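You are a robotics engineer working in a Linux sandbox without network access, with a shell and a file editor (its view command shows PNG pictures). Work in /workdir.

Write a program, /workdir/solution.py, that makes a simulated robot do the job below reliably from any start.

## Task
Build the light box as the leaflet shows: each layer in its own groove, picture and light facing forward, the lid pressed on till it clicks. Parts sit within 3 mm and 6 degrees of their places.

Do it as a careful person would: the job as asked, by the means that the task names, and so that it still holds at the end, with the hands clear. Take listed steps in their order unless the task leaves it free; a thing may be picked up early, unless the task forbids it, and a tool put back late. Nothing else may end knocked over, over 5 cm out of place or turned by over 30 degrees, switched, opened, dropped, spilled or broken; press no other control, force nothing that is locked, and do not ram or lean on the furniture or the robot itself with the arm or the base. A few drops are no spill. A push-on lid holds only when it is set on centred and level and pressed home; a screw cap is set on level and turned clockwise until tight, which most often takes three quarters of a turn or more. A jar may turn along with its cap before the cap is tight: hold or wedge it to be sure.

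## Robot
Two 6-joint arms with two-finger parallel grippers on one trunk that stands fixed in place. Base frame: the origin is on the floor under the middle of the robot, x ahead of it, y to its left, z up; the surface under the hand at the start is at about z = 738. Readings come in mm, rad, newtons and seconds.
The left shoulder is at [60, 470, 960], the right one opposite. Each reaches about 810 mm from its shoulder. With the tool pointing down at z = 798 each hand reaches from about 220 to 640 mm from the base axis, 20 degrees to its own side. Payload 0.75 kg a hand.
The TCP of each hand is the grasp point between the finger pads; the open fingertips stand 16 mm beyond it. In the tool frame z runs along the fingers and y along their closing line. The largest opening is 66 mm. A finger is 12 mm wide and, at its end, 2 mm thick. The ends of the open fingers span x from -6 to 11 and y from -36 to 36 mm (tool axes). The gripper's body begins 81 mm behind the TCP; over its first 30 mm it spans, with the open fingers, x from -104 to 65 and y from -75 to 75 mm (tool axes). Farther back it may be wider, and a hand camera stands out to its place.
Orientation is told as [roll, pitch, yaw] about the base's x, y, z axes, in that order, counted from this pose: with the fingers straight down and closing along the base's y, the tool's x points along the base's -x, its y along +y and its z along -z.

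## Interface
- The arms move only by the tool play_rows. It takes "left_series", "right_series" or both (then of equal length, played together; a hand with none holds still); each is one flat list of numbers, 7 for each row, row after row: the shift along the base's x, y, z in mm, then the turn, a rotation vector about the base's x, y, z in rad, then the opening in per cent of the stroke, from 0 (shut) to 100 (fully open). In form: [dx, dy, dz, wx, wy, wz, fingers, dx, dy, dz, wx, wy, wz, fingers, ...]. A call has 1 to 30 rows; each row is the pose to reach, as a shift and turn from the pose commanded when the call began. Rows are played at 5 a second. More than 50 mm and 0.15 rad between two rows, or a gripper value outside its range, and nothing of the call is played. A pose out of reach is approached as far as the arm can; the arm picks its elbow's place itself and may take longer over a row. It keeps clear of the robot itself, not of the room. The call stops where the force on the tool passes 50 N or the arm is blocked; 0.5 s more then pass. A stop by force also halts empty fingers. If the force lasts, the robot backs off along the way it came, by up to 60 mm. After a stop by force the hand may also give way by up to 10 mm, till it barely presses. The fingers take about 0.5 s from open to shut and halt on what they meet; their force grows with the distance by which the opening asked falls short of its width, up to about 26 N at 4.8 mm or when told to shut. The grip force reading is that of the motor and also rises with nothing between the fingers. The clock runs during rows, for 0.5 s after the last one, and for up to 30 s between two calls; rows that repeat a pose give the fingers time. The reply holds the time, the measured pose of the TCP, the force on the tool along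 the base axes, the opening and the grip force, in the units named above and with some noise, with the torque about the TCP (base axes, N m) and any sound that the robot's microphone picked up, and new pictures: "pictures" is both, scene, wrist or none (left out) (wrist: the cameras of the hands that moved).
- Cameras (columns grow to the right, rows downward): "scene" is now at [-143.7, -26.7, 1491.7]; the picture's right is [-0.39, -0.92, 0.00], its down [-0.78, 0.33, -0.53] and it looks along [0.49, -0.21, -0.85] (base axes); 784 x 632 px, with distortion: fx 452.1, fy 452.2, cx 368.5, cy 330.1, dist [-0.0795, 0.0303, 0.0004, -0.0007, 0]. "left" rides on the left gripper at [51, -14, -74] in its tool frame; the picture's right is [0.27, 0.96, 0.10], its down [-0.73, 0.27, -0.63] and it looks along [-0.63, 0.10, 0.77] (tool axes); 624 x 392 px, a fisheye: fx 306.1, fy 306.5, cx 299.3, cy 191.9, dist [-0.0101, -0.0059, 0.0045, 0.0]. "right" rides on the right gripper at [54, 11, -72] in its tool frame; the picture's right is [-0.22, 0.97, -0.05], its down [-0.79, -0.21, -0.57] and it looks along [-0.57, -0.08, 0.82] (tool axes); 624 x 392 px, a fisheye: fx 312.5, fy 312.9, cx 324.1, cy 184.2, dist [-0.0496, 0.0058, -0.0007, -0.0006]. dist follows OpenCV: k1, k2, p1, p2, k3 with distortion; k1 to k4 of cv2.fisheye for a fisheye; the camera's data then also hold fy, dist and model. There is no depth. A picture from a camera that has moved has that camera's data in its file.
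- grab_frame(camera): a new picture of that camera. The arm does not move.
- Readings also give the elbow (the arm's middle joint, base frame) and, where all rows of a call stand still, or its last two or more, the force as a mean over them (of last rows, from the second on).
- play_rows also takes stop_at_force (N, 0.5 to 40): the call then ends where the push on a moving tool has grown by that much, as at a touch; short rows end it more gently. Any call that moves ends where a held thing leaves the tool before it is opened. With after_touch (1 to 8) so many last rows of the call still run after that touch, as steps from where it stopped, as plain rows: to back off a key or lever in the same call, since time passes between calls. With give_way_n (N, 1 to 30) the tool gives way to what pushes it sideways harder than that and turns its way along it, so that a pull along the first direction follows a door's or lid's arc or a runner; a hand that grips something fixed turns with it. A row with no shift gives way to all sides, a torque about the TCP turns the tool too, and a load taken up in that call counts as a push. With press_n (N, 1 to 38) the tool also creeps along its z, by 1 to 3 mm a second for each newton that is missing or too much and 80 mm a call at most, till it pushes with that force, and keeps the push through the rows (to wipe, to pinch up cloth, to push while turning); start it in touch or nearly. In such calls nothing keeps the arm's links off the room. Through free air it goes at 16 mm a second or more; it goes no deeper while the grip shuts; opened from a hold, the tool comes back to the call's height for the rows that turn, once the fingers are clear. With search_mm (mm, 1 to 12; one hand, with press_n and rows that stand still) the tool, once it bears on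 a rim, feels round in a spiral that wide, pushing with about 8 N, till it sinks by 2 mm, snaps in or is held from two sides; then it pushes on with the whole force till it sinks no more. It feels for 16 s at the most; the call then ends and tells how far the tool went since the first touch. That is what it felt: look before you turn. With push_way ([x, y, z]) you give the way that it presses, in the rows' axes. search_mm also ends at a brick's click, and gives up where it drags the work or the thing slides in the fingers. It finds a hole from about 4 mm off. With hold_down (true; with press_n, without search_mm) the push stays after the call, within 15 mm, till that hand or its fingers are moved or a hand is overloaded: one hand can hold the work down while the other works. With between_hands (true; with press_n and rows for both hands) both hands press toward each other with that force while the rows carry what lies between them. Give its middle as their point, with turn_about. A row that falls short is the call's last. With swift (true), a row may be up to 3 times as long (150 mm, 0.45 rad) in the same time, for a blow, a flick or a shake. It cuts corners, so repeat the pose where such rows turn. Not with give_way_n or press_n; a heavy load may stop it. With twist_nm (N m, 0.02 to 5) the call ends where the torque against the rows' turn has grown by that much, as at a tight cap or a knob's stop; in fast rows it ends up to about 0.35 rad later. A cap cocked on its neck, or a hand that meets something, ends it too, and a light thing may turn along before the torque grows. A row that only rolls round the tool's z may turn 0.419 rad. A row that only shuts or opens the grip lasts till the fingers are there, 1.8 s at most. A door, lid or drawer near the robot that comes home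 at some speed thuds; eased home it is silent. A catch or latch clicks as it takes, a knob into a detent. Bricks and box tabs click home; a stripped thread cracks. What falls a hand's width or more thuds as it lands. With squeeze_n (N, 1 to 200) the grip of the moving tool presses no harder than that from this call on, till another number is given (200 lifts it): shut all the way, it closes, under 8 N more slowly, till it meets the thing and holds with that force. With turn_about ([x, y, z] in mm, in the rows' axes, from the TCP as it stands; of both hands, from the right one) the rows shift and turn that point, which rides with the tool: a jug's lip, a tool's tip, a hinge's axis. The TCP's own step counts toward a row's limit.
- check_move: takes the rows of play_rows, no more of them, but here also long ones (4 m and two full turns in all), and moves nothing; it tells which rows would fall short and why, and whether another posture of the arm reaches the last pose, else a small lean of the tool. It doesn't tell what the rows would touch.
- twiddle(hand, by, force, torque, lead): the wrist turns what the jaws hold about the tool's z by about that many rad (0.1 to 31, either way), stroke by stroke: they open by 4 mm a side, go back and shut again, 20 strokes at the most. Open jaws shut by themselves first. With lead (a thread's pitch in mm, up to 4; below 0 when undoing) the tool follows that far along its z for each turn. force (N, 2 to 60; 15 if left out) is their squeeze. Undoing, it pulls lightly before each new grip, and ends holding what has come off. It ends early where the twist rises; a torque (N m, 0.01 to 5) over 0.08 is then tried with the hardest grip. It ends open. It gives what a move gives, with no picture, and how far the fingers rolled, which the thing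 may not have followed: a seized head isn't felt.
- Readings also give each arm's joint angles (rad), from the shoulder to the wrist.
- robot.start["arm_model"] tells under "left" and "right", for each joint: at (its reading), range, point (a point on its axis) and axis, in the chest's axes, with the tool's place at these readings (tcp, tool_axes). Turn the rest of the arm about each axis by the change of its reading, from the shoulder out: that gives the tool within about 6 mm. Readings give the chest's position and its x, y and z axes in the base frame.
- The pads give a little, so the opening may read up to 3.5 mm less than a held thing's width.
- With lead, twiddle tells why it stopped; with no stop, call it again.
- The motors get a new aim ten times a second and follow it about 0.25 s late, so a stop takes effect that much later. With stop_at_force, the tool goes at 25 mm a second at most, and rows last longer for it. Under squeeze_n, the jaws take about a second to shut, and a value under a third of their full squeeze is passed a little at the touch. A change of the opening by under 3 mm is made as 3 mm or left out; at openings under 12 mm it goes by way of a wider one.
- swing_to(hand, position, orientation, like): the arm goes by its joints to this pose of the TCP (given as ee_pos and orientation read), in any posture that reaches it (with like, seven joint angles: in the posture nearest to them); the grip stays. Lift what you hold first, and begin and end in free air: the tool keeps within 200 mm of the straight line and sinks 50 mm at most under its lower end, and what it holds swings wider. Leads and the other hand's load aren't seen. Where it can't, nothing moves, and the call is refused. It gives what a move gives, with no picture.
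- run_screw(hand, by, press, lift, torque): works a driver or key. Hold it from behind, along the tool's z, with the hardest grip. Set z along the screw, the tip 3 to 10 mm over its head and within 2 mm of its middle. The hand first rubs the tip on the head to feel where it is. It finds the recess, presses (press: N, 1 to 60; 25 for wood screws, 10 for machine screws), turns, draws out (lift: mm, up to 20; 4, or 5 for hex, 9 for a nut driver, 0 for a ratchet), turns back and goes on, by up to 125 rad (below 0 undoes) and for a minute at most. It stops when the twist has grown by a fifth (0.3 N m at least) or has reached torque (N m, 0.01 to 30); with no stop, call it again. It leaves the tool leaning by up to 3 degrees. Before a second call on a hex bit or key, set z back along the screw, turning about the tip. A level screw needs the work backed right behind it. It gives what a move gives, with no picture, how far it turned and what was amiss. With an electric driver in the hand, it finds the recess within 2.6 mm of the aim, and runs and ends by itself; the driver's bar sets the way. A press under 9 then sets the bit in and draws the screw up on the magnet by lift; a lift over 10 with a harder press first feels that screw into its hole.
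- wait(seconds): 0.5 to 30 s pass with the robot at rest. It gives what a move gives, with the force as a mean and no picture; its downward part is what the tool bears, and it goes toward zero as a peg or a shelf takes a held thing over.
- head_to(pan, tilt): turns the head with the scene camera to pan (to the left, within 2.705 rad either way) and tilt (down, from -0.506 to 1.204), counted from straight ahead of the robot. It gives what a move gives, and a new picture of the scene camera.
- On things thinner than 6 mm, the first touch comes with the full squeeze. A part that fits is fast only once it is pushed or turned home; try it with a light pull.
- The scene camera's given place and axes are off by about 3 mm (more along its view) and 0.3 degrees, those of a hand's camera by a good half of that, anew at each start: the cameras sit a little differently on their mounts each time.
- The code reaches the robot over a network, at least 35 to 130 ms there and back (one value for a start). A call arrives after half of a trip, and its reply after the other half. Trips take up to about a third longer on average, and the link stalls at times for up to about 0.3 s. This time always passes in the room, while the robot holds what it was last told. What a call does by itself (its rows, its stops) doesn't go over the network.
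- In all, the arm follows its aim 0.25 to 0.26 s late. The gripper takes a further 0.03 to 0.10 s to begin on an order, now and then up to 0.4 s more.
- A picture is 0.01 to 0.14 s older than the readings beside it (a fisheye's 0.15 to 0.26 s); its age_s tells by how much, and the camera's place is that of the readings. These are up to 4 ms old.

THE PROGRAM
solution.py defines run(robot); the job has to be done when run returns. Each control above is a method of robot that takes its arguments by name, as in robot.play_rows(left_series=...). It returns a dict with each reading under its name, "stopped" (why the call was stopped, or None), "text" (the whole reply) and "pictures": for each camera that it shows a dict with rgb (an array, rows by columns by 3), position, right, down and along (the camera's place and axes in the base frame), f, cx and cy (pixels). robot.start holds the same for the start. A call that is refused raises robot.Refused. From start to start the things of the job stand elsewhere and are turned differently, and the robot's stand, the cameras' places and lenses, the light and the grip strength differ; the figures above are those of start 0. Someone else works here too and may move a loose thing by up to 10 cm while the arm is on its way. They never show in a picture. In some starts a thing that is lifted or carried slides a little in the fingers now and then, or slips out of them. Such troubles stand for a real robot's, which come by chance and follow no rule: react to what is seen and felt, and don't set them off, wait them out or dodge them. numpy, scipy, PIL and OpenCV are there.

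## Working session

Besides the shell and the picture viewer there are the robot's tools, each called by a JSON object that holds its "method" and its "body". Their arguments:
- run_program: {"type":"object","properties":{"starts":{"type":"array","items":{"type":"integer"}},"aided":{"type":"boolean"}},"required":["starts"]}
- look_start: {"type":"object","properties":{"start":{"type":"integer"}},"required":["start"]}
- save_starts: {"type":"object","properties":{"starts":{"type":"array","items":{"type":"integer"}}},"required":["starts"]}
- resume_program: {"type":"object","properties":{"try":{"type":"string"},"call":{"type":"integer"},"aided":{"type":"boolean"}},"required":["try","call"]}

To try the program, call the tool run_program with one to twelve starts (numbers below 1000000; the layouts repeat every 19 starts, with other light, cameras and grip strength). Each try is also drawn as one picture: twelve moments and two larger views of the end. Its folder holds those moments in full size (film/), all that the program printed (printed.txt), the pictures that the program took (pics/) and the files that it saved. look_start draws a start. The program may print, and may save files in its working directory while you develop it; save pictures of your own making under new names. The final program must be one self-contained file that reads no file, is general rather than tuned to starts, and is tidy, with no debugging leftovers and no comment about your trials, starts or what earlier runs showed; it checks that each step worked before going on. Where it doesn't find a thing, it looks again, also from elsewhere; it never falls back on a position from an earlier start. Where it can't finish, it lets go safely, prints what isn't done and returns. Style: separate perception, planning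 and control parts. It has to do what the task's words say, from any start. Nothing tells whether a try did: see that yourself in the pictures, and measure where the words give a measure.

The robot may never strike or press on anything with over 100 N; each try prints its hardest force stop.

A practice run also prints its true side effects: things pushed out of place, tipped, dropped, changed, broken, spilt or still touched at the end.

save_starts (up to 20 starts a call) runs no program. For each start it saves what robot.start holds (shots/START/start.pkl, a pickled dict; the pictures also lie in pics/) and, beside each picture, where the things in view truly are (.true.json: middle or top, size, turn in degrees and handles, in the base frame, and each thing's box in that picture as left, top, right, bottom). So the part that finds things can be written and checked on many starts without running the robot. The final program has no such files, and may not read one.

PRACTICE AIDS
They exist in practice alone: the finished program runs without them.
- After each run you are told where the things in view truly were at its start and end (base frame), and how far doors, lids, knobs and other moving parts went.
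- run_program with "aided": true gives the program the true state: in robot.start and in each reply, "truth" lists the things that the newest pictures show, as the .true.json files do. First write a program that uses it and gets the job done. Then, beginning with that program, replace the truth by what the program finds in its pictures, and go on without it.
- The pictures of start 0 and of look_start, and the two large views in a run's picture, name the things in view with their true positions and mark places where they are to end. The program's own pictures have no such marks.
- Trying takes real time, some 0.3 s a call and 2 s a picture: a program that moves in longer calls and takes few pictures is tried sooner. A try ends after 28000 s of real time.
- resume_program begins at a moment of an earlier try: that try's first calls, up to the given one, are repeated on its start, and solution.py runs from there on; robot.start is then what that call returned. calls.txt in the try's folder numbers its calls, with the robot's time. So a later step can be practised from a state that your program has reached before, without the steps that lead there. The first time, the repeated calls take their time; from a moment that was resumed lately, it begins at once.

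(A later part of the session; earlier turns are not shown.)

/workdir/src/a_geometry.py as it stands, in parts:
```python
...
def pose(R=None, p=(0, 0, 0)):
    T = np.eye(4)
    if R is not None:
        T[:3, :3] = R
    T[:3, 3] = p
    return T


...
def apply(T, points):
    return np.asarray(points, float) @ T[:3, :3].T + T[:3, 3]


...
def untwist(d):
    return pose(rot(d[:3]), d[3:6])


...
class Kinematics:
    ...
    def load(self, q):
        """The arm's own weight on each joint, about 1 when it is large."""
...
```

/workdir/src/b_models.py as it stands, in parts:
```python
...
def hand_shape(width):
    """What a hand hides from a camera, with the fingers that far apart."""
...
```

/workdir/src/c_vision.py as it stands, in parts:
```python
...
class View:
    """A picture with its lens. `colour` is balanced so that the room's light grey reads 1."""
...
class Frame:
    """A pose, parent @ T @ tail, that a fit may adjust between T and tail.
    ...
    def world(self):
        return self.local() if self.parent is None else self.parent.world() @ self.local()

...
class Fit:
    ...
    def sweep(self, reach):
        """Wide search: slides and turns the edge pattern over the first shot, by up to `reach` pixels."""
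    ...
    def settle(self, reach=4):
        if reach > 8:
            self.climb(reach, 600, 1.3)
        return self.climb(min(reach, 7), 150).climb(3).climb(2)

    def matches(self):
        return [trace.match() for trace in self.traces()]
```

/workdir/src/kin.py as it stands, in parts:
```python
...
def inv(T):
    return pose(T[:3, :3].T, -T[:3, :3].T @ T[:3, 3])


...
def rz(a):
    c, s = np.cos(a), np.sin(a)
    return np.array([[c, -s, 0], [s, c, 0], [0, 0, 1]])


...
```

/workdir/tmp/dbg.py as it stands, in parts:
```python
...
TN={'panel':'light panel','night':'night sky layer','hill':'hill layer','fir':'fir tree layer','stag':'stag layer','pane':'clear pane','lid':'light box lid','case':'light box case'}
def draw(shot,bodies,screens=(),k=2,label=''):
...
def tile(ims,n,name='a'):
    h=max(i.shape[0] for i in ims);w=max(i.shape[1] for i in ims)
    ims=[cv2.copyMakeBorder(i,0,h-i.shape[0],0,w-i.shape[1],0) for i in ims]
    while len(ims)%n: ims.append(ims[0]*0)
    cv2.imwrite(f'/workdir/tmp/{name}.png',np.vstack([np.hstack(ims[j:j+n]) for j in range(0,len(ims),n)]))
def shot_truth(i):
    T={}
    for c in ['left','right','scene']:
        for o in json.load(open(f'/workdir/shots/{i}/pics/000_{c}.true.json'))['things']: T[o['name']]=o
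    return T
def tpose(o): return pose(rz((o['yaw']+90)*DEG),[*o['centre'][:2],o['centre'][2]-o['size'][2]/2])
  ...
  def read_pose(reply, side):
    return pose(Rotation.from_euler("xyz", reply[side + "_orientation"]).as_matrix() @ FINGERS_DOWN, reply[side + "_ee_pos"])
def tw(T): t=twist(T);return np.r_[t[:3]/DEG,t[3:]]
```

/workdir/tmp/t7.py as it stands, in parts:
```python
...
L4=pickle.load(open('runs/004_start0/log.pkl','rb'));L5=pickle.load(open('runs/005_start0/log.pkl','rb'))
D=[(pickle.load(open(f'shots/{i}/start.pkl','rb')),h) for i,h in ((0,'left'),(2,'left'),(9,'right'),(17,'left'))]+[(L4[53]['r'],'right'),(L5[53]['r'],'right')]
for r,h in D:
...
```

```bash
cd /workdir && cat src/arm0.py src/run3.py src/run4.py; cat tmp/t5.py tmp/t6.py tmp/summ.py tmp/feas.py tmp/mont.py
```

```text
import pickle
LOG=[]
BAND=np.array([3.5,16,6,3.5,4,4])*1e-3
class Arm:
    def __init__(s, robot, side):
        s.robot,s.side=robot,side; s.kin=Kinematics(robot.start,side)
        s.grip=100; s.note(robot.start)
        s.aim=s.q-np.array([0,8,9,0,0,0])*1e-3
        s.sag=np.array([0,17,10,0,0,0])*1e-3
    def note(s,r):
        s.last=r; s.T=read_pose(r,s.side); q=s.kin.inverse(s.T,margin=-0.1)
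        s.q=q if q is not None else s.kin.joints(r[s.side+'_joint angles'])
    def play(s,path,grip=None,tag='',**kw):
        grip=s.grip if grip is None else grip
        aims=[];aim=s.aim.copy();q=s.q.copy()
        for want in path:
            d=want-q; move=np.abs(d)>np.array([1,2,1.5,2.5,2.5,2.5])*1e-3
            aim=np.where(move,want-s.sag+np.sign(d)*BAND,aim); q=np.where(move,want,q); aims.append(aim)
        T0=s.kin.forward(s.aim);ser=[]
        for a in aims:
            T=s.kin.forward(a); ser+=[*(T[:3,3]-T0[:3,3]),*rotvec(T[:3,:3]@T0[:3,:3].T),grip]
        r=s.robot.play_rows(**{s.side+'_series':[float(x) for x in ser]},**kw)
        s.note(r); s.aim=aim; s.grip=grip
        s.sag=s.sag+(s.q-q)
        W=s.kin.forward(path[-1])
        x=[l for l in r['text'].split('\n') if not l.startswith(('left_','right_','chest','head','time','right joints allow','left joints allow'))]
        LOG.append(dict(side=s.side,cmd=s.kin.forward(aim),r=r,want=path[-1],aim=aim,q=s.q,tag=tag))
        print(len(LOG)-1,tag,'e',(s.T[:3,3]-W[:3,3]).round(1),'dq',((s.q-path[-1])*1000).round().astype(int),'F',np.round(r[s.side+'_wrist_force']).astype(int),'g',r[s.side+'_grip_width'],r[s.side+'_grasp_force'],x or '')
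        if r['stopped'] or 'out of reach' in r['text']:
            s.aim=s.q.copy(); s.sag=np.array([0,17,10,0,0,0])*1e-3
        return r
    def goto(s,T,grip=None,**kw):
        q0,q1=s.q,s.kin.inverse(T)
        if q1 is None: raise Exception('unreachable')
        n=1
        while True:
            Q=[q0+(q1-q0)*i/n for i in range(n+1)];P=[s.kin.forward(q) for q in Q]
            if all(np.linalg.norm(a[:3,3]-b[:3,3])<24 and np.linalg.norm(rotvec(a[:3,:3].T@b[:3,:3]))<0.09 for a,b in zip(P,P[1:])): break
            n+=1
        Q=Q[1:]
        while len(Q)>30: s.play(Q[:30],grip); Q=Q[30:]
        return s.play(Q,grip,**kw)
    def line(s,T,grip=None,step=10,**kw):
        d=T[:3,3]-s.T[:3,3]; w=rotvec(T[:3,:3]@s.T[:3,:3].T)
        n=min(30,max(2,int(np.ceil(max(np.linalg.norm(d)/step,np.linalg.norm(w)/0.06)))))
        return s.play([s.kin.inverse(pose(rot(w*i/n)@s.T[:3,:3],s.T[:3,3]+d*i/n)) for i in range(1,n+1)],grip,**kw)
    def settle(s,T,n=4):
        for i in range(n):
            if np.linalg.norm(T[:3,3]-s.T[:3,3])<0.9: break
            s.line(T,tag='settle')
    def look(s,tag='look',cam=None):
        r=s.robot.grab_frame(camera=cam or s.side)
        LOG.append(dict(side=s.side,r={**s.last,**r},tag=tag,q=s.q));return r
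def save():
    pickle.dump(LOG,open('log.pkl','wb'))
def truth(r,name):
    t=r['truth']
    if isinstance(t,dict): t=t.get('things',t)
    for o in t:
        if o['name']==name: return o
def toolR(yaw,lean,roll=0):
    return rz(np.radians(yaw)+np.pi)@FINGERS_DOWN@rx(np.radians(roll))@ry(np.radians(lean))
def up(z): return pose(p=(0,0,z))
def run(robot):
    LOG.append(dict(side='right',cmd=None,r=robot.start,tag=''))
    c=truth(robot.start,'light box case')
    C=pose(rz(np.radians(c['yaw']+90)),[c['centre'][0],c['centre'][1],c['foot_top_z'][0]])
    A=Arm(robot,'right')
    def fix(T): return pose(rot(np.radians([-.6,0,1.1]))@T[:3,:3],T[:3,3]-[0,-2.5,3])
    try:
        for name,lean,off,u in (('light panel',40,35,29.5),('night sky layer',20,0,16.1),('hill layer',35,20,4.6),('fir tree layer',50,45,-6.8),('stag layer',35,35,-18.2),('clear pane',35,20,-29.7)):
            o=truth(robot.start,name)
            P=pose(rz(np.radians((o['yaw']+180)%180-90)),o['centre'])
            G=pose(toolR(90,lean),[0,-off,50+2])
            A.goto(fix(up(70)@P@G),100,tag='over');A.look(name+' over')
            A.line(fix(up(25)@P@G),40,tag='near');A.settle(fix(up(25)@P@G),2)
            A.line(fix(P@G),40,tag='at');A.settle(fix(P@G))
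            A.play([A.q]*4,0,tag='close');A.look(name+' held')
            A.line(fix(up(25)@P@G),tag='lift',step=5)
            A.line(fix(up(140)@P@G),tag='lift',step=15)
            S=C@pose(p=[u,0,58.5])
            A.goto(fix(up(130)@S@G),tag='carry')
            A.line(fix(up(113)@S@G),tag='hover');A.settle(fix(up(113)@S@G))
            r=A.look(name+' hover');t=truth(r,name);print(t)
            d=np.zeros(3)
            if t:
                d=(up(113)@S)[:3,3]-t['centre'];print('off',C[:3,:3].T@d)
            S=pose(p=d)@S
            A.line(fix(up(108)@S@G),tag='hover');A.settle(fix(up(108)@S@G))
            for z in (104,100,96,90,80,60,40,20,10):
                A.line(fix(up(z)@S@G),tag=f'down{z}',step=4)
                if z in (90,10): r=A.look(name+f' {z}');print(truth(r,name))
            A.play([A.q]*4,20,tag='open')
            A.line(fix(up(70)@S@G),tag='up');A.play([A.q]*3,100);r=A.look(name+' done');print(truth(r,name),truth(r,'light box case'))
    finally: save()
def lookat(A,eye,target,mount):
    z=unit(np.array(target)-eye);best=None
    for a in np.radians(np.arange(-40,41,10)):
        x=unit(np.cross(z,[0,0,1]));R=np.column_stack([x,np.cross(z,x),z])@rz(a)
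        T=pose(R,eye)@inv(mount)
        if A.kin.inverse(T,8,.1) is not None and (best is None or abs(T[2,1])<abs(best[2,1])): best=T
    return best
def run(robot):
    LOG.append(dict(side='right',cmd=None,r=robot.start,tag=''))
    c=truth(robot.start,'light box case')
    C=pose(rz(np.radians(c['yaw']+90)),[c['centre'][0],c['centre'][1],c['foot_top_z'][0]])
    A=Arm(robot,'right');B=Arm(robot,'left')
    mount=inv(B.T)@View(robot.start['pictures']['left']).told
    def fix(T): return pose(rot(np.radians([-.6,0,1.1]))@T[:3,:3],T[:3,3]-[0,-2.5,3])
    try:
        B.goto(lookat(B,apply(C,[-200,190,270]),apply(C,[0,0,60]),mount));B.look('obs empty')
        for name,lean,off,u in (('hill layer',35,20,4.6),('clear pane',35,20,-29.7)):
            o=truth(robot.start,name)
            P=pose(rz(np.radians((o['yaw']+180)%180-90)),o['centre'])
            G=pose(toolR(90,lean),[0,-off,50+2])
            A.goto(fix(up(50)@P@G),60,tag='over')
            A.line(fix(P@G),40,tag='at')
            A.play([A.q]*3,0,tag='close')
            A.line(fix(up(140)@P@G),tag='lift',step=15)
            S=C@pose(p=[u,0,58.5])
            A.goto(fix(up(130)@S@G),tag='carry')
            A.line(fix(up(113)@S@G),tag='hover')
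            r=A.look(name+' hover');B.look(name+' obs');B.look(name+' scene','scene');t=truth(r,name);print(t)
            for z in (104,96,10):
                A.line(fix(up(z)@S@G),tag=f'down{z}',step=5,stop_at_force=8)
            A.play([A.q]*3,20,tag='open')
            A.line(fix(up(90)@S@G),tag='up')
        o=truth(robot.start,'light box lid')
        P=pose(rz(np.radians((o['yaw']+180)%180-90)),[*o['centre'][:2],o['foot_top_z'][0]])
        G=pose(toolR(90,30),[0,-4,30])
        A.goto(fix(up(130)@P@G),100);A.line(fix(up(70)@P@G),100);A.look('lid over')
        A.line(fix(P@G),70,step=5,stop_at_force=8);A.play([A.q]*4,0,tag='close');A.look('lid held')
        A.line(fix(up(150)@P@G),tag='lift',step=15);A.look('lid lifted');B.look('lid obs0')
        for k,(rr,p) in enumerate(((rot([0.8,.5,0]),[-90,60,280]),(rot([0.5,.9,0]),[-70,70,280]),(rot([0.3,.3,0]),[-80,70,290]))):
            A.goto(fix(C@pose(rr,p)@G))
            B.goto(lookat(B,apply(C,[-200,190,270]),apply(C,np.array(p)-[0,0,40]),mount));B.look(f'lid under{k}')
        B.goto(lookat(B,apply(C,[-200,190,230]),apply(C,[0,0,50]),mount))
        A.goto(fix(C@up(150)@G));A.line(fix(C@up(120)@G));r=A.look('lid hover');B.look('lid obs');print(truth(r,'light box lid'))
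        for z in (114,111,108,105,102,98,94,90):
            r=A.line(fix(C@up(z)@G),tag=f'down{z}',step=2)
        r=B.look('lid obs down');print(truth(r,'light box lid'),truth(r,'light box case'))
        A.play([A.q]*3,70,tag='open');A.line(fix(C@up(200)@G));r=B.look('lid obs end');print(truth(r,'light box lid'),truth(r,'light box case'))
    finally: save()
exec(open('tmp/ba.py').read().split("if __name__")[0])
g={'W': 75.0, 'D': 41.77, 'H': 110.98, 't': 3.78, 'tb': 3.48, 'ri': 62.89, 'ri2': 61.09, 'rh': 111.38, 'tap': 7.67, 'g0': -29.68, 'pitch': 11.45, 'op': 7.83, 'gw': 3.1, 'gp': 29.53, 'opp': 11.24, 'gwp': 6.51, 'fl': 8.67, 'rf': -42.08, 'rb': 38.16}
L=pickle.load(open('runs/002_start0/log.pkl','rb'));C=pose(rz(np.radians(-15)),(408,-253.5,747));M=case_model(g)
k=Kinematics(L[0]['r'],'right');Q=[];E=[]
for i in [2,3,4,5,6,7,10,11,12,13,15,16,17,18,19,24]:
    v=View(L[i]['r']['pictures']['right']);T,n,e=refine(v,search(v,inv(C)@v.told,M),M)
    Rd=read_pose(L[i]['r'],'right');D=inv(Rd)@C@T@inv(v.told)@Rd
    Q.append(k.inverse(Rd));E.append(np.r_[rotvec(D[:3,:3])*200,D[:3,3]])
    print(i,Q[-1],(inv(Rd)@v.told)[:3,3])
def jt(q):
    T=k.forward(q);J=np.zeros((6,6))
    for j in range(6):
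        D=inv(T)@k.forward(q+np.eye(6)[j]*1e-5);J[:,j]=np.r_[rotvec(D[:3,:3])*200,D[:3,3]]/1e-5
    return J
def grav(q):
    def en(q):
        e,w,T=k.links(q);return 1.0*e[2]+0.6*w[2]+0.8*(w[2]+T[2,2]*90)
    return np.array([(en(q+np.eye(6)[j]*1e-5)-en(q))/1e-5 for j in range(6)])/np.array([1,700,400,70,70,1])
def feats(q):
    T=k.forward(q);R=T[:3,:3];J=jt(q);p=T[:3,3]-k.shoulder
    B=np.zeros((6,6));B[:3,:3]=R.T*200;B[3:,:3]=R.T@np.cross(np.eye(3),p).T;B[3:,3:]=R.T*300
    return dict(off=J,flex=J*grav(q),base=B,tool=np.eye(6)*200)
y=np.concatenate(E)
for use in (['off'],['off','flex'],['off','tool'],['off','base'],['off','tool','base'],['off','flex','tool','base']):
    A=np.vstack([np.hstack([feats(q)[u] for u in use]) for q in Q])*.015
    x=np.linalg.solve(A.T@A/.09+np.eye(A.shape[1]),A.T@y/.09)
    print(use,(y-A@x).reshape(-1,6).std(0),(x*15).round(0))
print('tracking')
for run in ('004','005'):
  L=pickle.load(open(f'runs/{run}_start0/log.pkl','rb'))
  D=[l for l in L[:137 if run=='004' else 51] if 'aim' in l and l['side']=='right']
  if run=='005': D=[l for l in L[:19] if 'aim' in l and l['side']=='right']
  q=np.array([l['q'] for l in D]);a=np.array([l['aim'] for l in D]);G=np.array([grav(x) for x in q])
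  for j in range(6):
    dq=np.diff(q[:,j]);m=np.abs(dq)>.003;e=(q-a)[1:,j][m]*1000;X=np.stack([np.ones(m.sum()),np.sign(dq[m]),G[1:,j][m],np.sign(dq[m])*(np.abs(dq[m])>.05)],1)
    c=np.linalg.lstsq(X,e,rcond=1e-3)[0];print(run,j,m.sum(),c,(e-X@c).std().round(1))
import pickle
exec(open('src/kin.py').read())
np.set_printoptions(precision=2,suppress=True,linewidth=200)
from scipy.optimize import least_squares
L=pickle.load(open('runs/004_start0/log.pkl','rb'));k=Kinematics(L[0]['r'],'right')
def grav(q):
    def en(q):
        e,w,T=k.links(q);return 1.0*e[2]+0.6*w[2]+0.8*(w[2]+T[2,2]*90)
    return np.array([(en(q+np.eye(6)[j]*1e-5)-en(q))/1e-5 for j in range(6)])/np.array([1,700,400,70,70,1])
D=[l for l in L[:137] if 'aim' in l]
q=np.array([l['q'] for l in D]);a=np.array([l['aim'] for l in D]);G=np.array([grav(x) for x in q])
def pred(x):
    c=a[1:]+(x[:6]+G[1:]*x[6:12])/1000;f=np.abs(x[12:])/1000
    return np.clip(q[:-1],c-f,c+f)
r=least_squares(lambda x:((pred(x)-q[1:])*1000).ravel(),np.r_[np.zeros(6),0,-20,-11,-10,-2,0,3,17,6,2,2,1],loss='soft_l1',f_scale=3)
print(r.x.reshape(3,6));R=r.fun.reshape(-1,6);print(R.std(0));print(np.corrcoef(R.T))
P=pred(r.x);X=np.array([np.r_[k.forward(u)[:3,3]-k.forward(v)[:3,3],rotvec(k.forward(u)[:3,:3]@k.forward(v)[:3,:3].T)*1000] for u,v in zip(q[1:],P)])
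print('cart',X.std(0),'auto',[round(np.corrcoef(X[1:,j],X[:-1,j])[0,1],2) for j in range(6)],[round(np.corrcoef(R[1:,j],R[:-1,j])[0,1],2) for j in range(6)])
for i in range(1,len(D)):
    if D[i]['tag'] in('','close'): print(D[i]['tag'],((a[i]-a[i-1])*1000).round(),((q[i]-q[i-1])*1000).round())
import json,pickle,numpy as np,sys
names=['light panel','night sky layer','hill layer','fir tree layer','stag layer','clear pane','light box lid','light box leaflet']
for i in map(int,sys.argv[1:]):
    T={}
    for c in ['scene','left','right']:
        for o in json.load(open(f'shots/{i}/pics/000_{c}.true.json'))['things']: T[o['name']]=o
    if 'light box case' not in T: print(i,'nocase',{k:v['centre'] for k,v in T.items() if k in names});continue
    c=T['light box case'];s=T['grey project board']['size'][0]/802
    a=np.radians(c['yaw']+90);R=np.array([[np.cos(a),np.sin(a)],[-np.sin(a),np.cos(a)]])
    out=f'{i:2d} s={s:.3f} c={int(c["centre"][0])},{int(c["centre"][1])} y={int(c["yaw"]+90)} z={int(c["foot_top_z"][0])}|'
    for n in names:
        if n not in T: out+=' none';continue
        o=T[n];p=R@(np.array(o['centre'][:2])-c['centre'][:2])/s
        out+=f' {p[0]:.0f},{p[1]:.0f},{(o["yaw"]-c["yaw"]+90)%360-90:.0f};'
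    print(out)
import json,numpy as np
names=['light panel','night sky layer','hill layer','fir tree layer','stag layer','clear pane']
for i in range(19):
    T={}
    for c in ['scene','left','right']:
        for o in json.load(open(f'shots/{i}/pics/000_{c}.true.json'))['things']: T[o['name']]=o
    s=T['hill layer']['size'][0]/134
    if 'light box case' not in T:
        a=np.radians(T['hill layer']['yaw']+90);R=np.array([[np.cos(a),np.sin(a)],[-np.sin(a),np.cos(a)]])
        T['light box case']=dict(centre=list(np.array(T['hill layer']['centre'][:2])-R.T@np.array([76,-181])*s),yaw=T['hill layer']['yaw'],foot_top_z=[T['hill layer']['foot_top_z'][0],T['hill layer']['foot_top_z'][0]+112*s])
    c=T['light box case']
    a=np.radians(c['yaw']+90);R=np.array([[np.cos(a),np.sin(a)],[-np.sin(a),np.cos(a)]])
    sh={h:R@(np.array([60,y])-c['centre'][:2]) for h,y in (('L',470),('R',-470))}
    def minlean(h,u,v,z,off):
        sg=np.sign(sh[h][1])
        for al in range(-60,95,5):
            r=np.radians(al);o=off*np.clip(al/30,-1,1)
            w=np.array([u-sh[h][0],v+sg*(o+200*np.sin(r))-sh[h][1],z+200*np.cos(r)-960])
            if np.linalg.norm(w)<595: return f'{al:3d}'
        return '  x'
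    out=f'{i:2d} L{sh["L"].round().astype(int)} R{sh["R"].round().astype(int)}'
    for k,n in enumerate(names):
        p=R@(np.array(T[n]['centre'][:2])-c['centre'][:2]);z=T[n]['foot_top_z'][1]
        out+=' |'+n[:2]
        for h in 'LR':
            out+=f' {minlean(h,*p,z,45)}/{minlean(h,28-12*k,0,c["foot_top_z"][1]+100*s+8,45).strip():3s}'
    print(out)
import pickle,sys,cv2,numpy as np,re
L=pickle.load(open(sys.argv[1]+'/log.pkl','rb'));ims=[]
for i,l in enumerate(L):
    for c,p in l['r'].get('pictures',{}).items():
        if c!='scene' and re.search(sys.argv[2],f"#{i} {l['tag']}"):
            im=np.ascontiguousarray(p['rgb'][...,::-1]);cv2.putText(im,f"{i} {l['tag']}",(10,20),0,.6,(0,255,255),2);ims.append(im)
n=int(sys.argv[3]) if len(sys.argv)>3 else 3
while len(ims)%n: ims.append(ims[0]*0)
cv2.imwrite('tmp/a.png',np.vstack([np.hstack(ims[j:j+n]) for j in range(0,len(ims),n)]))
```

View /workdir/start0/pics/000_scene.png

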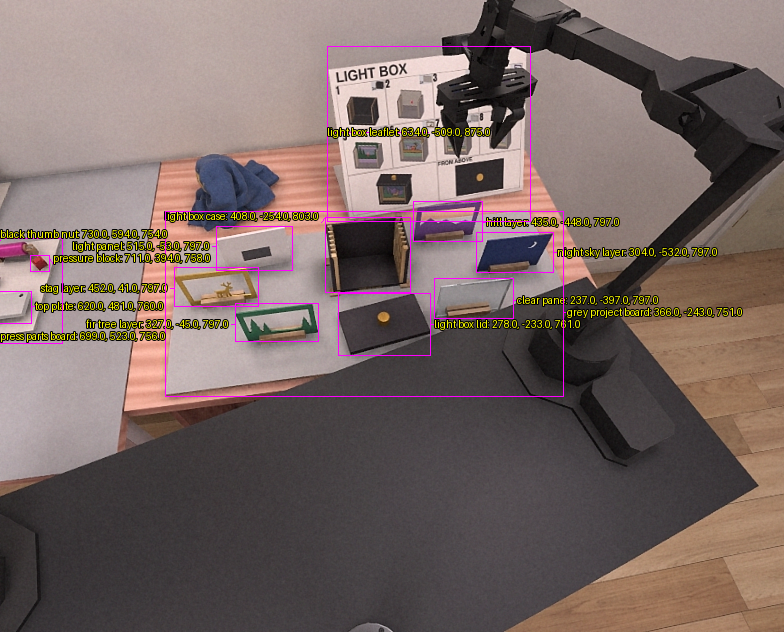

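```bash
cd /workdir && python3 tmp/summ.py; cat shots/0/pics/000_scene.true.json | head -c 3500; ls runs/004_start0 runs/004_start0/film; head -20 runs/004_start0/calls.txt
```

```text
{"time_s": 0.0, "things": [{"name": "fir tree layer", "centre": [327.0, -45.0, 797.0], "size": [134.0, 2.0, 100.0], "yaw": -104.0, "tilt": 2, "foot_top_z": [747.0, 847.0], "box": [235, 303, 318, 341]}, {"name": "light panel", "centre": [515.0, -53.0, 797.0], "size": [134.0, 6.0, 100.0], "yaw": 81.0, "tilt": 0, "foot_top_z": [747.0, 847.0], "box": [216, 226, 292, 270]}, {"name": "stag layer", "centre": [452.0, 41.0, 797.0], "size": [134.0, 2.0, 100.0], "yaw": -105.0, "tilt": 3, "foot_top_z": [747.0, 847.0], "box": [174, 267, 258, 306]}, {"name": "hill layer", "centre": [435.0, -448.0, 797.0], "size": [134.0, 2.0, 100.0], "yaw": -105.0, "tilt": 2, "foot_top_z": [747.0, 847.0], "box": [413, 201, 482, 241]}, {"name": "clear pane", "centre": [237.0, -397.0, 797.0], "size": [134.0, 2.0, 100.0], "yaw": -105.0, "tilt": 0, "foot_top_z": [747.0, 847.0], "box": [434, 278, 513, 318]}, {"name": "night sky layer", "centre": [304.0, -532.0, 797.0], "size": [134.0, 2.0, 100.0], "yaw": -105.0, "tilt": 3, "foot_top_z": [747.0, 847.0], "box": [476, 232, 553, 272]}, {"name": "light box lid", "centre": [278.0, -233.0, 761.0], "size": [159.0, 93.0, 29.0], "yaw": 84.0, "tilt": 0, "foot_top_z": [747.0, 776.0], "box": [338, 293, 430, 355]}, {"name": "light box case", "centre": [408.0, -254.0, 803.0], "size": [150.0, 84.0, 112.0], "yaw": -105.0, "tilt": 0, "foot_top_z": [747.0, 859.0], "box": [325, 217, 410, 292]}, {"name": "light box leaflet", "centre": [634.0, -509.0, 875.0], "size": [433.0, 198.0, 273.0], "yaw": -99.0, "tilt": 0, "foot_top_z": [738.0, 1012.0], "box": [327, 46, 530, 221]}, {"name": "grey project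 board", "centre": [366.0, -243.0, 751.0], "size": [802.0, 353.0, 26.0], "yaw": -105.0, "tilt": 0, "foot_top_z": [738.0, 764.0], "box": [165, 211, 563, 396]}, {"name": "hand wheel", "centre": [646.0, 620.0, 774.0], "size": [55.0, 55.0, 20.0], "yaw": 167.0, "tilt": 90, "foot_top_z": [746.0, 801.0]}, {"name": "top plate", "centre": [620.0, 481.0, 760.0], "size": [121.0, 57.0, 10.0], "yaw": -105.0, "tilt": 0, "foot_top_z": [755.0, 765.0], "box": [-39, 291, 31, 323]}, {"name": "press parts board", "centre": [699.0, 523.0, 756.0], "size": [283.0, 253.0, 34.0], "yaw": -105.0, "tilt": 0, "foot_top_z": [738.0, 773.0], "box": [-53, 238, 62, 343]}, {"name": "black thumb nut", "centre": [730.0, 594.0, 754.0], "size": [32.0, 32.0, 15.0], "yaw": -105.0, "tilt": 0, "foot_top_z": [747.0, 761.0], "box": [-53, 279, -46, 292]}, {"name": "pressure block", "centre": [711.0, 394.0, 758.0], "size": [21.0, 22.0, 23.0], "yaw": -63.0, "tilt": 0, "foot_top_z": [747.0, 770.0], "box": [30, 255, 49, 271]}]}runs/004_start0:
calls.txt
film
film.png
log.pkl
pics
printed.txt
solution.py

runs/004_start0/film:
00_0s.png
01_16s.png
02_41s.png
03_59s.png
04_75s.png
05_91s.png
06_118s.png
07_139s.png
08_166s.png
09_198s.png
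10_249s.png
11_291s.png
1 5.4 s play_rows
2 5.5 s grab_frame
3 7.1 s play_rows
4 8.2 s play_rows
5 9.2 s play_rows
6 10.5 s play_rows
7 11.5 s play_rows
8 12.6 s play_rows
9 13.6 s play_rows
10 14.6 s play_rows
11 16.2 s play_rows
12 16.4 s grab_frame
13 18.4 s play_rows
14 20.6 s play_rows
15 23.5 s play_rows
16 24.7 s play_rows
17 25.7 s play_rows
18 25.8 s grab_frame
19 26.8 s play_rows
20 27.9 s play_rows
```

```bash
cd /workdir && python3 tmp/summ.py $(seq 0 19); python3 tmp/feas.py; python3 tmp/mont.py runs/005_start0 '#(10|11|24|25|34|37|53|54|63) ' 3
```

```text
 0 s=1.000 c=408,-254 y=-15 z=747| 51,222,186; -29,-295,0; 76,-180,0; -132,181,1; -34,296,0; -128,-182,0; -131,-13,189; 284,-188,6;
 1 s=0.996 c=508,-77 y=1 z=753| 60,217,182; -31,-296,0; 74,-182,0; -130,182,0; -30,297,0; -130,-181,0; -125,4,180; none
 2 s=1.022 c=487,66 y=12 z=747| 75,220,180; -29,-297,0; 76,-181,1; -132,181,0; -33,296,0; -115,-175,-2; -132,11,190; 254,-168,3;
 3 s=0.973 c=524,-186 y=-6 z=751| 77,220,180; -27,-295,0; 78,-181,0; -127,182,0; -30,297,0; -128,-181,0; -145,-18,187; none
 4 s=1.035 c=508,-5 y=7 z=742| 52,221,184; -33,-296,0; 73,-181,0; -129,182,0; -29,297,0; -129,-181,0; -139,53,-84; none
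 5 s=0.976 c=433,-168 y=-4 z=739| 77,220,180; -29,-296,0; 77,-181,0; -127,182,0; -25,296,0; -130,-181,0; -139,2,180; 288,-148,-9;
 6 s=1.000 c=436,-107 y=-13 z=748| 78,219,180; -33,-296,0; 73,-182,0; -129,183,-1; -29,296,0; -130,-181,0; -126,-7,5; 274,-141,-2;
 7 s=1.017 c=450,-197 y=-14 z=754| 75,220,180; -25,-296,0; 79,-180,0; -129,181,1; -29,296,0; -129,-182,0; -129,8,176; 294,-116,7;
 8 s=0.990 c=536,-22 y=6 z=754| 76,221,180; -26,-296,0; 77,-181,0; -127,182,0; -27,296,0; -129,-181,0; -124,14,191; none
 9 s=0.991 c=485,-105 y=2 z=744| 75,220,180; -25,-296,0; 76,-180,0; -131,181,1; -28,296,0; -127,-181,0; -138,-0,180; 289,-164,3;
10 s=1.022 c=460,-168 y=-7 z=745| 78,219,180; -33,-296,0; 74,-182,0; -130,182,0; -29,296,0; -129,-180,0; -112,2,176; 271,-93,2;
11 s=0.994 c=450,-210 y=-3 z=742| 78,220,180; -28,-296,0; 77,-181,-1; -125,183,0; -25,296,0; -129,-180,0; -155,-1,181; none
12 s=1.006 c=445,-257 y=-15 z=742| 75,220,180; -25,-297,0; 79,-182,0; -129,181,0; -28,295,0; -127,-182,0; -127,13,197; 257,-159,0;
13 s=1.045 c=580,16 y=10 z=753| 78,220,180; -28,-296,0; 77,-182,0; -127,183,0; -26,296,0; -129,-175,0; -145,6,157; none
14 s=0.991 c=509,13 y=10 z=758| 75,220,180; -29,-296,0; 76,-180,1; -132,181,1; -29,296,0; -126,-183,0; -138,-1,180; none
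15 s=0.980 c=459,-142 y=-14 z=754| 77,220,180; -27,-296,0; 78,-181,0; -126,182,0; -30,296,0; -129,-180,0; -128,-4,188; 267,-166,-4;
16 s=1.011 c=555,-90 y=-2 z=740| 76,219,180; -26,-296,0; 78,-181,0; -127,182,0; -26,296,0; -130,-182,0; -137,12,14; none
17 s=1.024 c=410,-207 y=-13 z=745| 60,216,182; -29,-296,0; 76,-182,-1; -126,182,-1; -24,296,0; -132,-181,0; -128,7,184; 274,-125,-1;
18 nocase {'fir tree layer': [359.0, 88.0, 796.0], 'light panel': [550.0, 168.0, 796.0], 'stag layer': [431.0, 219.0, 796.0], 'hill layer': [632.0, -218.0, 796.0], 'clear pane': [438.0, -260.0, 796.0], 'night sky layer': [554.0, -350.0, 796.0], 'light box lid': [396.0, -87.0, 761.0]}
19 s=1.000 c=408,-253 y=-15 z=747| 52,221,186; -28,-296,0; 77,-181,0; -132,180,1; -34,295,0; -127,-183,0; -131,-14,189; 285,-188,6;
 0 L[-524  609] R[-280 -299] |li   x/x    10/-45 |ni   x/x   -60/-50 |hi   x/x   -60/-55 |fi   0/x   -15/-60 |st   0/x    15/-60 |cl   x/x   -60/-60
 1 L[-438  555] R[-455 -385] |li  10/55    x/25  |ni   x/50  -60/20  |hi   x/50  -10/15  |fi -25/45   20/15  |st -35/40    x/10  |cl  70/35  -60/5  
 2 L[-334  484] R[-529 -436] |li -35/15    x/75  |ni   x/15  -45/65  |hi   x/10    x/55  |fi -60/10   45/50  |st -60/5     x/45  |cl  25/5   -35/35 
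 3 L[-530  604] R[-432 -331] |li   x/x     x/5   |ni   x/x   -60/0   |hi   x/x   -30/0   |fi   5/x     5/-5  |st   5/x    45/-5  |cl   x/x   -60/-10
 4 L[-387  526] R[-501 -407] |li -15/30    x/45  |ni   x/30  -60/40  |hi   x/25   20/35  |fi -50/25   30/30  |st -60/25    x/25  |cl  45/20  -60/25 
 5 L[-417  610] R[-351 -327] |li  15/65   30/-15 |ni   x/60  -60/-20 |hi   x/55  -60/-20 |fi -15/50   -5/-25 |st -25/50   30/-25 |cl   x/45  -60/-30
 6 L[-496  478] R[-285 -438] |li  25/60   50/0   |ni   x/55  -60/-5  |hi   x/50  -60/-5  |fi -35/45   15/-5  |st -40/40   50/-10 |cl  50/35  -60/-10
 7 L[-540  553] R[-312 -359] |li   x/x    30/-15 |ni   x/x   -60/-15 |hi   x/x   -60/-20 |fi -10/x     0/-20 |st  -5/x    30/-20 |cl   x/90  -60/-25
 8 L[-422  539] R[-520 -396] |li   5/45    x/55  |ni   x/40  -60/50  |hi   x/40    x/40  |fi -30/35   30/35  |st -50/30    x/30  |cl  55/30  -60/25 
 9 L[-405  589] R[-437 -350] |li  10/55    x/10  |ni   x/50  -60/5   |hi   x/45  -25/5   |fi -20/45   10/0   |st -35/40   60/0   |cl   x/35  -60/-5 
10 L[-475  584] R[-360 -348] |li  35/x    45/-10 |ni   x/x   -60/-10 |hi   x/75  -60/-15 |fi -15/70    0/-15 |st -20/60   35/-15 |cl   x/55  -60/-20
11 L[-425  659] R[-376 -280] |li  30/x    25/-20 |ni   x/x   -60/-25 |hi   x/x   -60/-25 |fi  -5/75  -10/-30 |st -10/70   25/-35 |cl   x/65  -60/-40
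12 L[-560  603] R[-317 -305] |li   x/x    20/-30 |ni   x/x   -60/-30 |hi   x/x   -60/-35 |fi   5/x   -10/-40 |st  15/x    20/-45 |cl   x/x   -60/-50
13 L[-433  537] R[-596 -388] |li  10/50    x/x   |ni   x/45  -15/x   |hi   x/45    x/x   |fi -35/40   55/x   |st -50/35    x/90  |cl  55/30  -35/70 
14 L[-363  528] R[-526 -398] |li -15/30    x/60  |ni   x/25  -60/55  |hi   x/25    x/45  |fi -50/20   30/40  |st -60/20    x/35  |cl  40/20  -60/30 
15 L[-535  497] R[-308 -415] |li   x/x    45/-5  |ni   x/x   -60/-5  |hi   x/x   -55/-5  |fi -20/70   10/-10 |st -15/65   45/-10 |cl   x/55  -60/-10
16 L[-514  542] R[-481 -397] |li   x/x     x/30  |ni   x/x   -60/30  |hi   x/x    10/25  |fi -15/75   25/20  |st -15/65    x/20  |cl   x/60  -60/15 
17 L[-493  581] R[-282 -335] |li  35/x    20/-25 |ni   x/x   -60/-30 |hi   x/x   -60/-30 |fi -10/80   -5/-35 |st -15/70   25/-40 |cl   x/65  -60/-40
18 L[-342  615] R[-538 -305] |li   0/45    x/50  |ni   x/40  -60/40  |hi   x/40    x/30  |fi -20/35   15/25  |st -40/35    x/20  |cl   x/30  -60/15 
```

View /workdir/tmp/a.png

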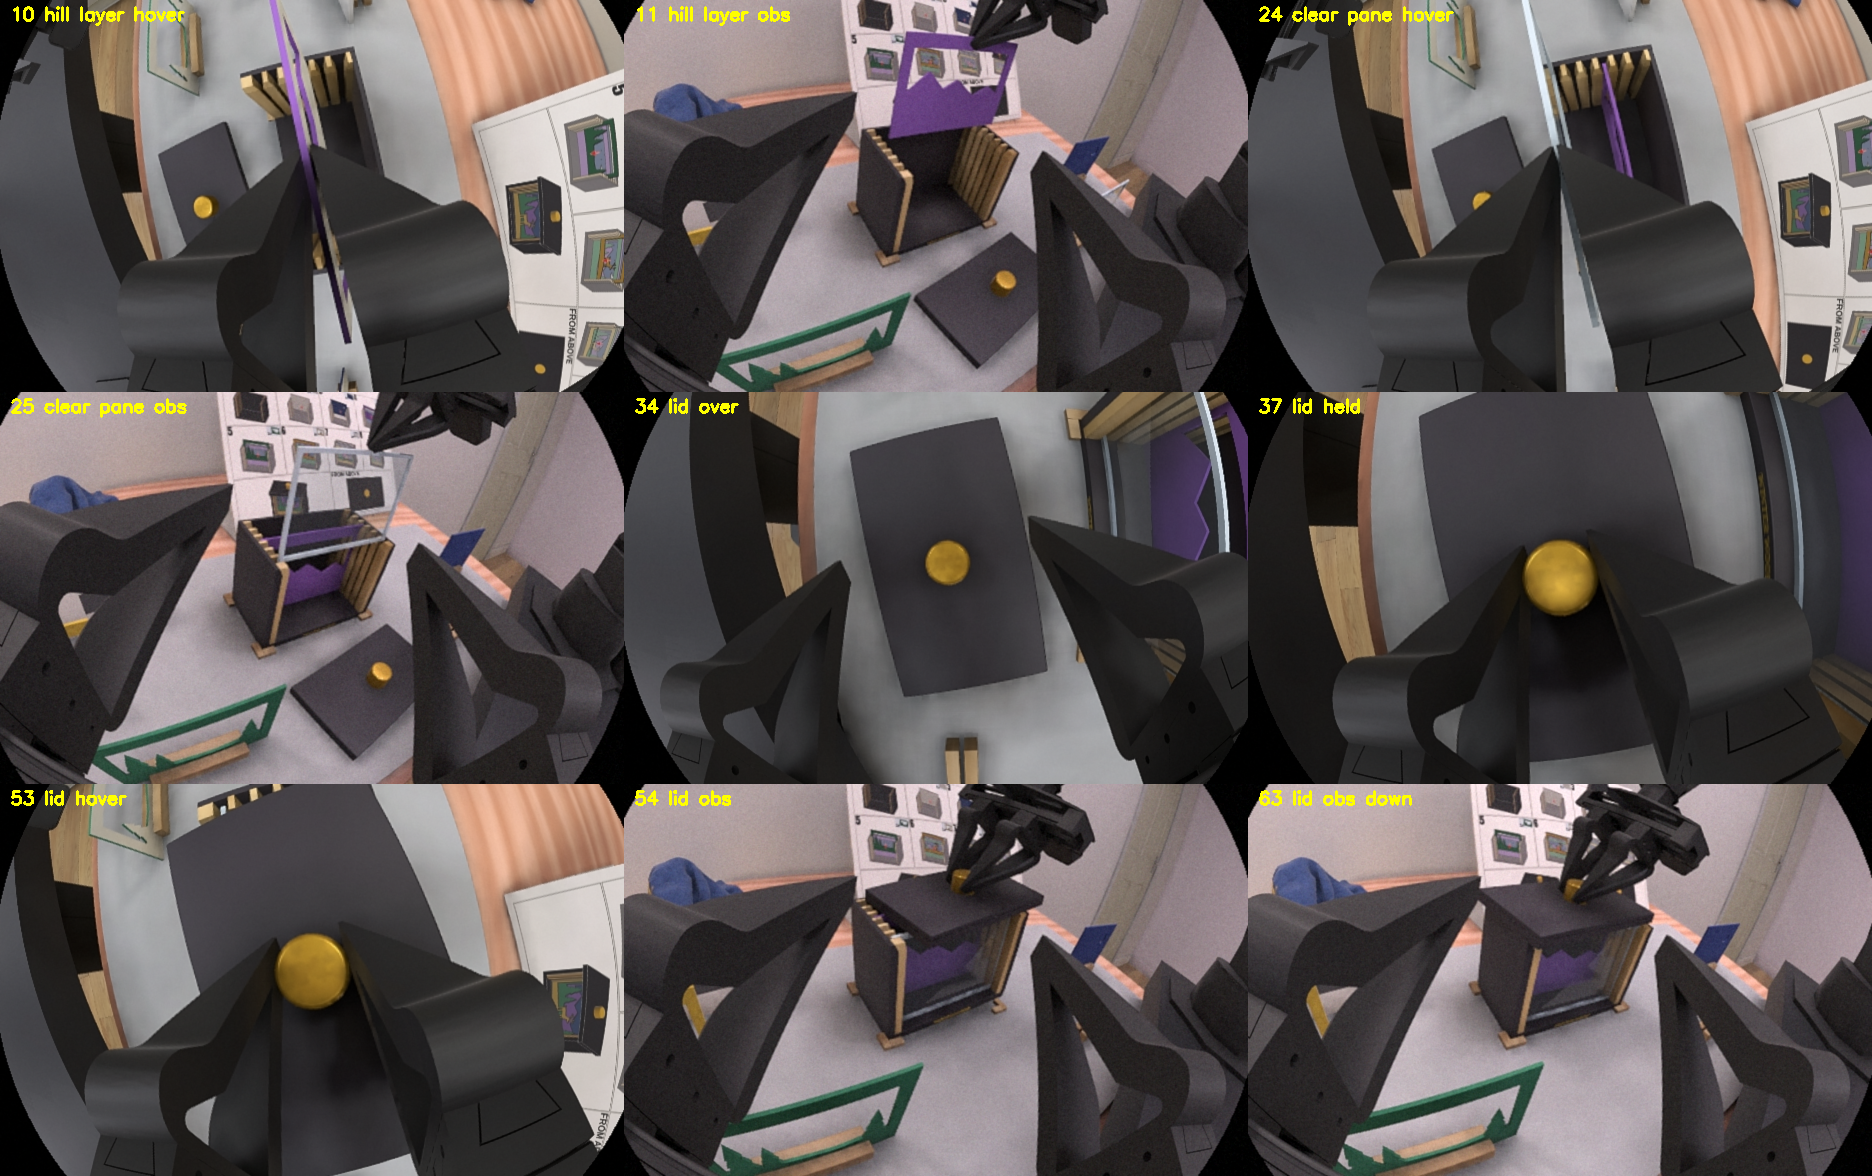

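```bash
cd /workdir && cat > tmp/t8.py <<'EOF'
exec(open('tmp/dbg.py').read())
L=pickle.load(open('runs/002_start0/log.pkl','rb'));C=pose(rz(-15*DEG),(408,-253.5,747))
ims=[]
rng=np.random.default_rng(1)
for i in [2,3,4,5,6,7,10,11,12,13,15,16,17,18,19,24]:
    r=L[i]['r'];v=View(r['pictures']['right']);T=read_pose(r,'right');mount=inv(T)@v.told
    out=[]
    for k in range(4):
        t0=time.time()
        C0=C@untwist(rng.normal(size=6)*[0,0,2*DEG,6,6,5]) if k else C
        hand=Frame(T,[2.5*DEG]*3+[8]*3);cam=Frame(mount,parent=hand)
        case=Body(SHAPES['case'],Frame(C0),1.0);hb=Body(hand_shape(r['right_grip_width']),hand,1)
        f=Fit([Shot(v,cam)],[case],[hand],[hb]).sweep(40).settle(10)
        out.append(tw(inv(T)@C@inv(C0)@hand.world()));m=f.matches()[0]
        if k==0: ims.append(draw(Shot(v,cam),[case],[hb],1,str(i)));m0=m
    print(i,out[0],np.abs(np.array(out)-out[0]).max(1),np.array(m0),round(time.time()-t0,2))
tile(ims[:12],3)
EOF
python3 tmp/t8.py
```

```text
2 [-0.38  0.8   0.87 -0.15  0.75 -4.36] [0.   0.13 0.06 0.03] [  0.99 219.08] 0.75
3 [-0.56  0.91  0.99 -0.3   0.93 -4.22] [ 0.    0.03  0.02 11.48] [  1. 192.] 0.55
4 [ 0.08  0.67  1.07 -0.76 -0.02 -3.32] [0.   0.01 0.02 0.02] [  0.99 185.2 ] 0.67
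5 [-0.45  0.56  1.04 -0.51  1.56 -3.8 ] [0.   0.   0.01 9.1 ] [  0.98 184.46] 0.69
6 [-0.63 -0.11  1.14 -2.13  0.42 -2.77] [0.   0.01 0.04 0.01] [  0.99 228.28] 0.71
7 [-0.23  1.32  0.54  0.61  0.43 -5.21] [0.   0.01 0.03 0.01] [  0.99 207.59] 0.65
10 [-0.81 -1.14  0.93 -1.69  2.36 -0.65] [0.   0.07 0.14 7.83] [  0.96 114.2 ] 0.52
11 [-1.97 -0.43  0.28 -1.51  4.32 -0.59] [0.   0.01 0.01 0.02] [  0.98 182.01] 0.64
12 [-2.48 -0.79  0.05 -1.17  4.62  2.29] [0.   0.01 0.04 0.13] [  0.96 214.5 ] 0.73
13 [-2.21 -0.18  0.29 -1.03  5.61 -2.4 ] [0.   0.02 0.01 0.04] [  0.95 228.18] 0.7
15 [-1.8  -0.52  0.03 -1.    2.79  0.69] [0.   0.09 0.05 0.01] [  0.97 203.  ] 0.6
16 [-1.55 -0.59  0.2   0.14 -0.02 -2.03] [0.   0.03 0.01 0.01] [  1.   225.95] 0.73
17 [-1.5  -0.66  0.47  0.21  0.37 -2.27] [0.   0.   0.   0.01] [  0.97 214.  ] 0.73
18 [-1.36  0.25  0.54  0.54 -0.45 -2.58] [0.   0.02 0.04 0.01] [  0.99 159.82] 0.55
19 [-1.44 -0.89  0.4  -0.51  1.24 -1.8 ] [0.   0.   0.02 0.  ] [  0.99 225.03] 0.73
24 [-0.65  0.47  1.15 -1.85  0.65 -3.66] [ 0.   20.81  4.19  1.55] [ 1. 31.] 0.12
```

```bash
cd /workdir && cat > tmp/t9.py <<'EOF'
exec(open('tmp/dbg.py').read())
L=pickle.load(open('runs/005_start0/log.pkl','rb'))
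for l in L[1:12]: print(l['tag'],l['side'],l['r']['left_ee_pos'],l['r']['left_orientation'])
print(L[5]['r']['text'])
seen={}
for i in range(18):
    T=shot_truth(i);C=tpose(T['light box case'])
    out=[]
    for n,o in T.items():
        if n in TN.values() or n in('grey project board','light box leaflet'): continue
        p=apply(inv(C),o['centre']);h=o['foot_top_z'][1]-C[2,3]
        if h>45 and p[0]<330 and abs(p[1])<750: out.append(f"{n}({p[0]:.0f},{p[1]:.0f},h{h:.0f},{o['size'][0]:.0f})")
    print(i,*out)
EOF
python3 tmp/t9.py
```

```text
 left [551.9, 397.1, 1024.6] [1.12, 0.625, -1.045]
 left [299.0, -86.8, 968.3] [-2.972, 1.54, -0.736]
obs empty left [299.0, -86.8, 968.3] [-2.972, 1.54, -0.736]
over right [298.2, -87.1, 967.9] [-2.939, 1.541, -0.705]
at right [298.2, -87.1, 967.8] [-2.938, 1.541, -0.705]
close right [298.2, -87.1, 967.8] [-2.938, 1.541, -0.705]
lift right [298.2, -87.1, 967.8] [-2.938, 1.541, -0.705]
carry right [298.1, -87.1, 967.8] [-2.937, 1.541, -0.704]
hover right [298.1, -87.1, 967.8] [-2.936, 1.541, -0.703]
hill layer hover right [298.1, -87.1, 967.8] [-2.936, 1.541, -0.703]
hill layer obs left [299.0, -86.8, 968.3] [-2.972, 1.54, -0.736]
time: 20.1
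left_ee_pos: [298.2, -87.1, 967.8]
left_orientation: [-2.938, 1.541, -0.705]
left_wrist_force: [2.3, -1.8, 3.9]
left_wrist_torque: [-0.23, -0.15, 0.08]
left_grip_width: 66.0
left_grasp_force: 0.0
left_joint angles: [1.29, 0.565, 0.0, 1.824, -2.653, 0.913, -0.333]
left_elbow: [119.1, 267.0, 1181.1]
right_ee_pos: [430.6, -463.3, 847.1]
right_orientation: [0.009, 0.6, -1.808]
right_wrist_force: [1.2, -1.9, 5.3]
right_wrist_torque: [0.1, 0.17, 0.21]
right_grip_width: 26.0
right_grasp_force: 0.0
right_joint angles: [-0.291, 0.311, 0.0, 2.061, 0.764, 0.955, 1.005]
right_elbow: [202.0, -513.0, 1227.0]
right joints allow a turn about the tool's z of: [1.92, -4.014]
chest position: [0.1, 0.1, 959.9]
chest axes: [[1.0, 0.0, 0.0], [0.0, 1.0, 0.0], [0.0, 0.0, 1.0]]
head pan, tilt: [-0.4, 1.014]
0
1
2
3
4
5
6
7
8
9
10
11
12
13
14
15
16
17
```

```bash
cd /workdir && cat > tmp/t10.py <<'EOF'
exec(open('tmp/dbg.py').read())
ims=[]
for i in [1,2,3,4,8,11,13,16,18]:
    s=pickle.load(open(f'shots/{i}/start.pkl','rb'));p=s['pictures']['scene']
    print(i,s['head pan, tilt'],p['position'],p['f'],p['rgb'].shape,p.get('model'),s['left_ee_pos'],s['right_ee_pos'])
    im=cv2.resize(np.ascontiguousarray(p['rgb'][...,::-1]),None,fx=.8,fy=.8,interpolation=cv2.INTER_AREA);cv2.putText(im,str(i),(10,20),0,.6,(0,255,255),2);ims.append(im)
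tile(ims,3)
EOF
python3 tmp/t10.py
```

```text
1 [-0.162, 0.986] [-137.4  -11.4 1493.7] 396.7 (632, 784, 3) radial [379.7, 176.0, 1000.7] [322.0, -147.2, 1026.8]
2 [0.077, 1.031] [-139.6    5.2 1490.6] 345.4 (632, 784, 3) radial [347.3, 233.9, 1085.4] [351.2, -42.3, 995.0]
3 [-0.161, 0.675] [-122.2  -13.8 1518.3] 314.5 (632, 784, 3) radial [381.5, 637.1, 984.2] [362.6, -265.8, 1084.0]
4 [0.133, 0.993] [-137.5    9.3 1493.3] 327.2 (632, 784, 3) radial [338.3, 246.5, 1088.0] [339.2, -101.6, 1016.1]
8 [0.035, 1.018] [-138.4    2.3 1491.6] 325.8 (632, 784, 3) radial [307.7, 734.5, 989.8] [274.7, -92.4, 1055.2]
11 [-0.279, 0.923] [-135.6  -20.4 1498.3] 402.3 (632, 784, 3) radial [289.8, -9.2, 989.5] [350.9, -351.6, 1098.4]
13 [0.168, 0.895] [-132.3   12.6 1500.4] 421.7 (632, 784, 3) radial [358.8, 215.3, 1048.4] [356.8, -678.6, 992.2]
16 [-0.059, 0.787] [-125.9   -4.8 1508.9] 375.2 (632, 784, 3) radial [269.0, 107.8, 1075.6] [330.8, -127.1, 990.4]
18 [0.086, 0.885] [-131.     6.5 1501.2] 418.6 (632, 784, 3) radial [336.3, 704.8, 983.8] [315.5, -728.9, 1029.9]
```

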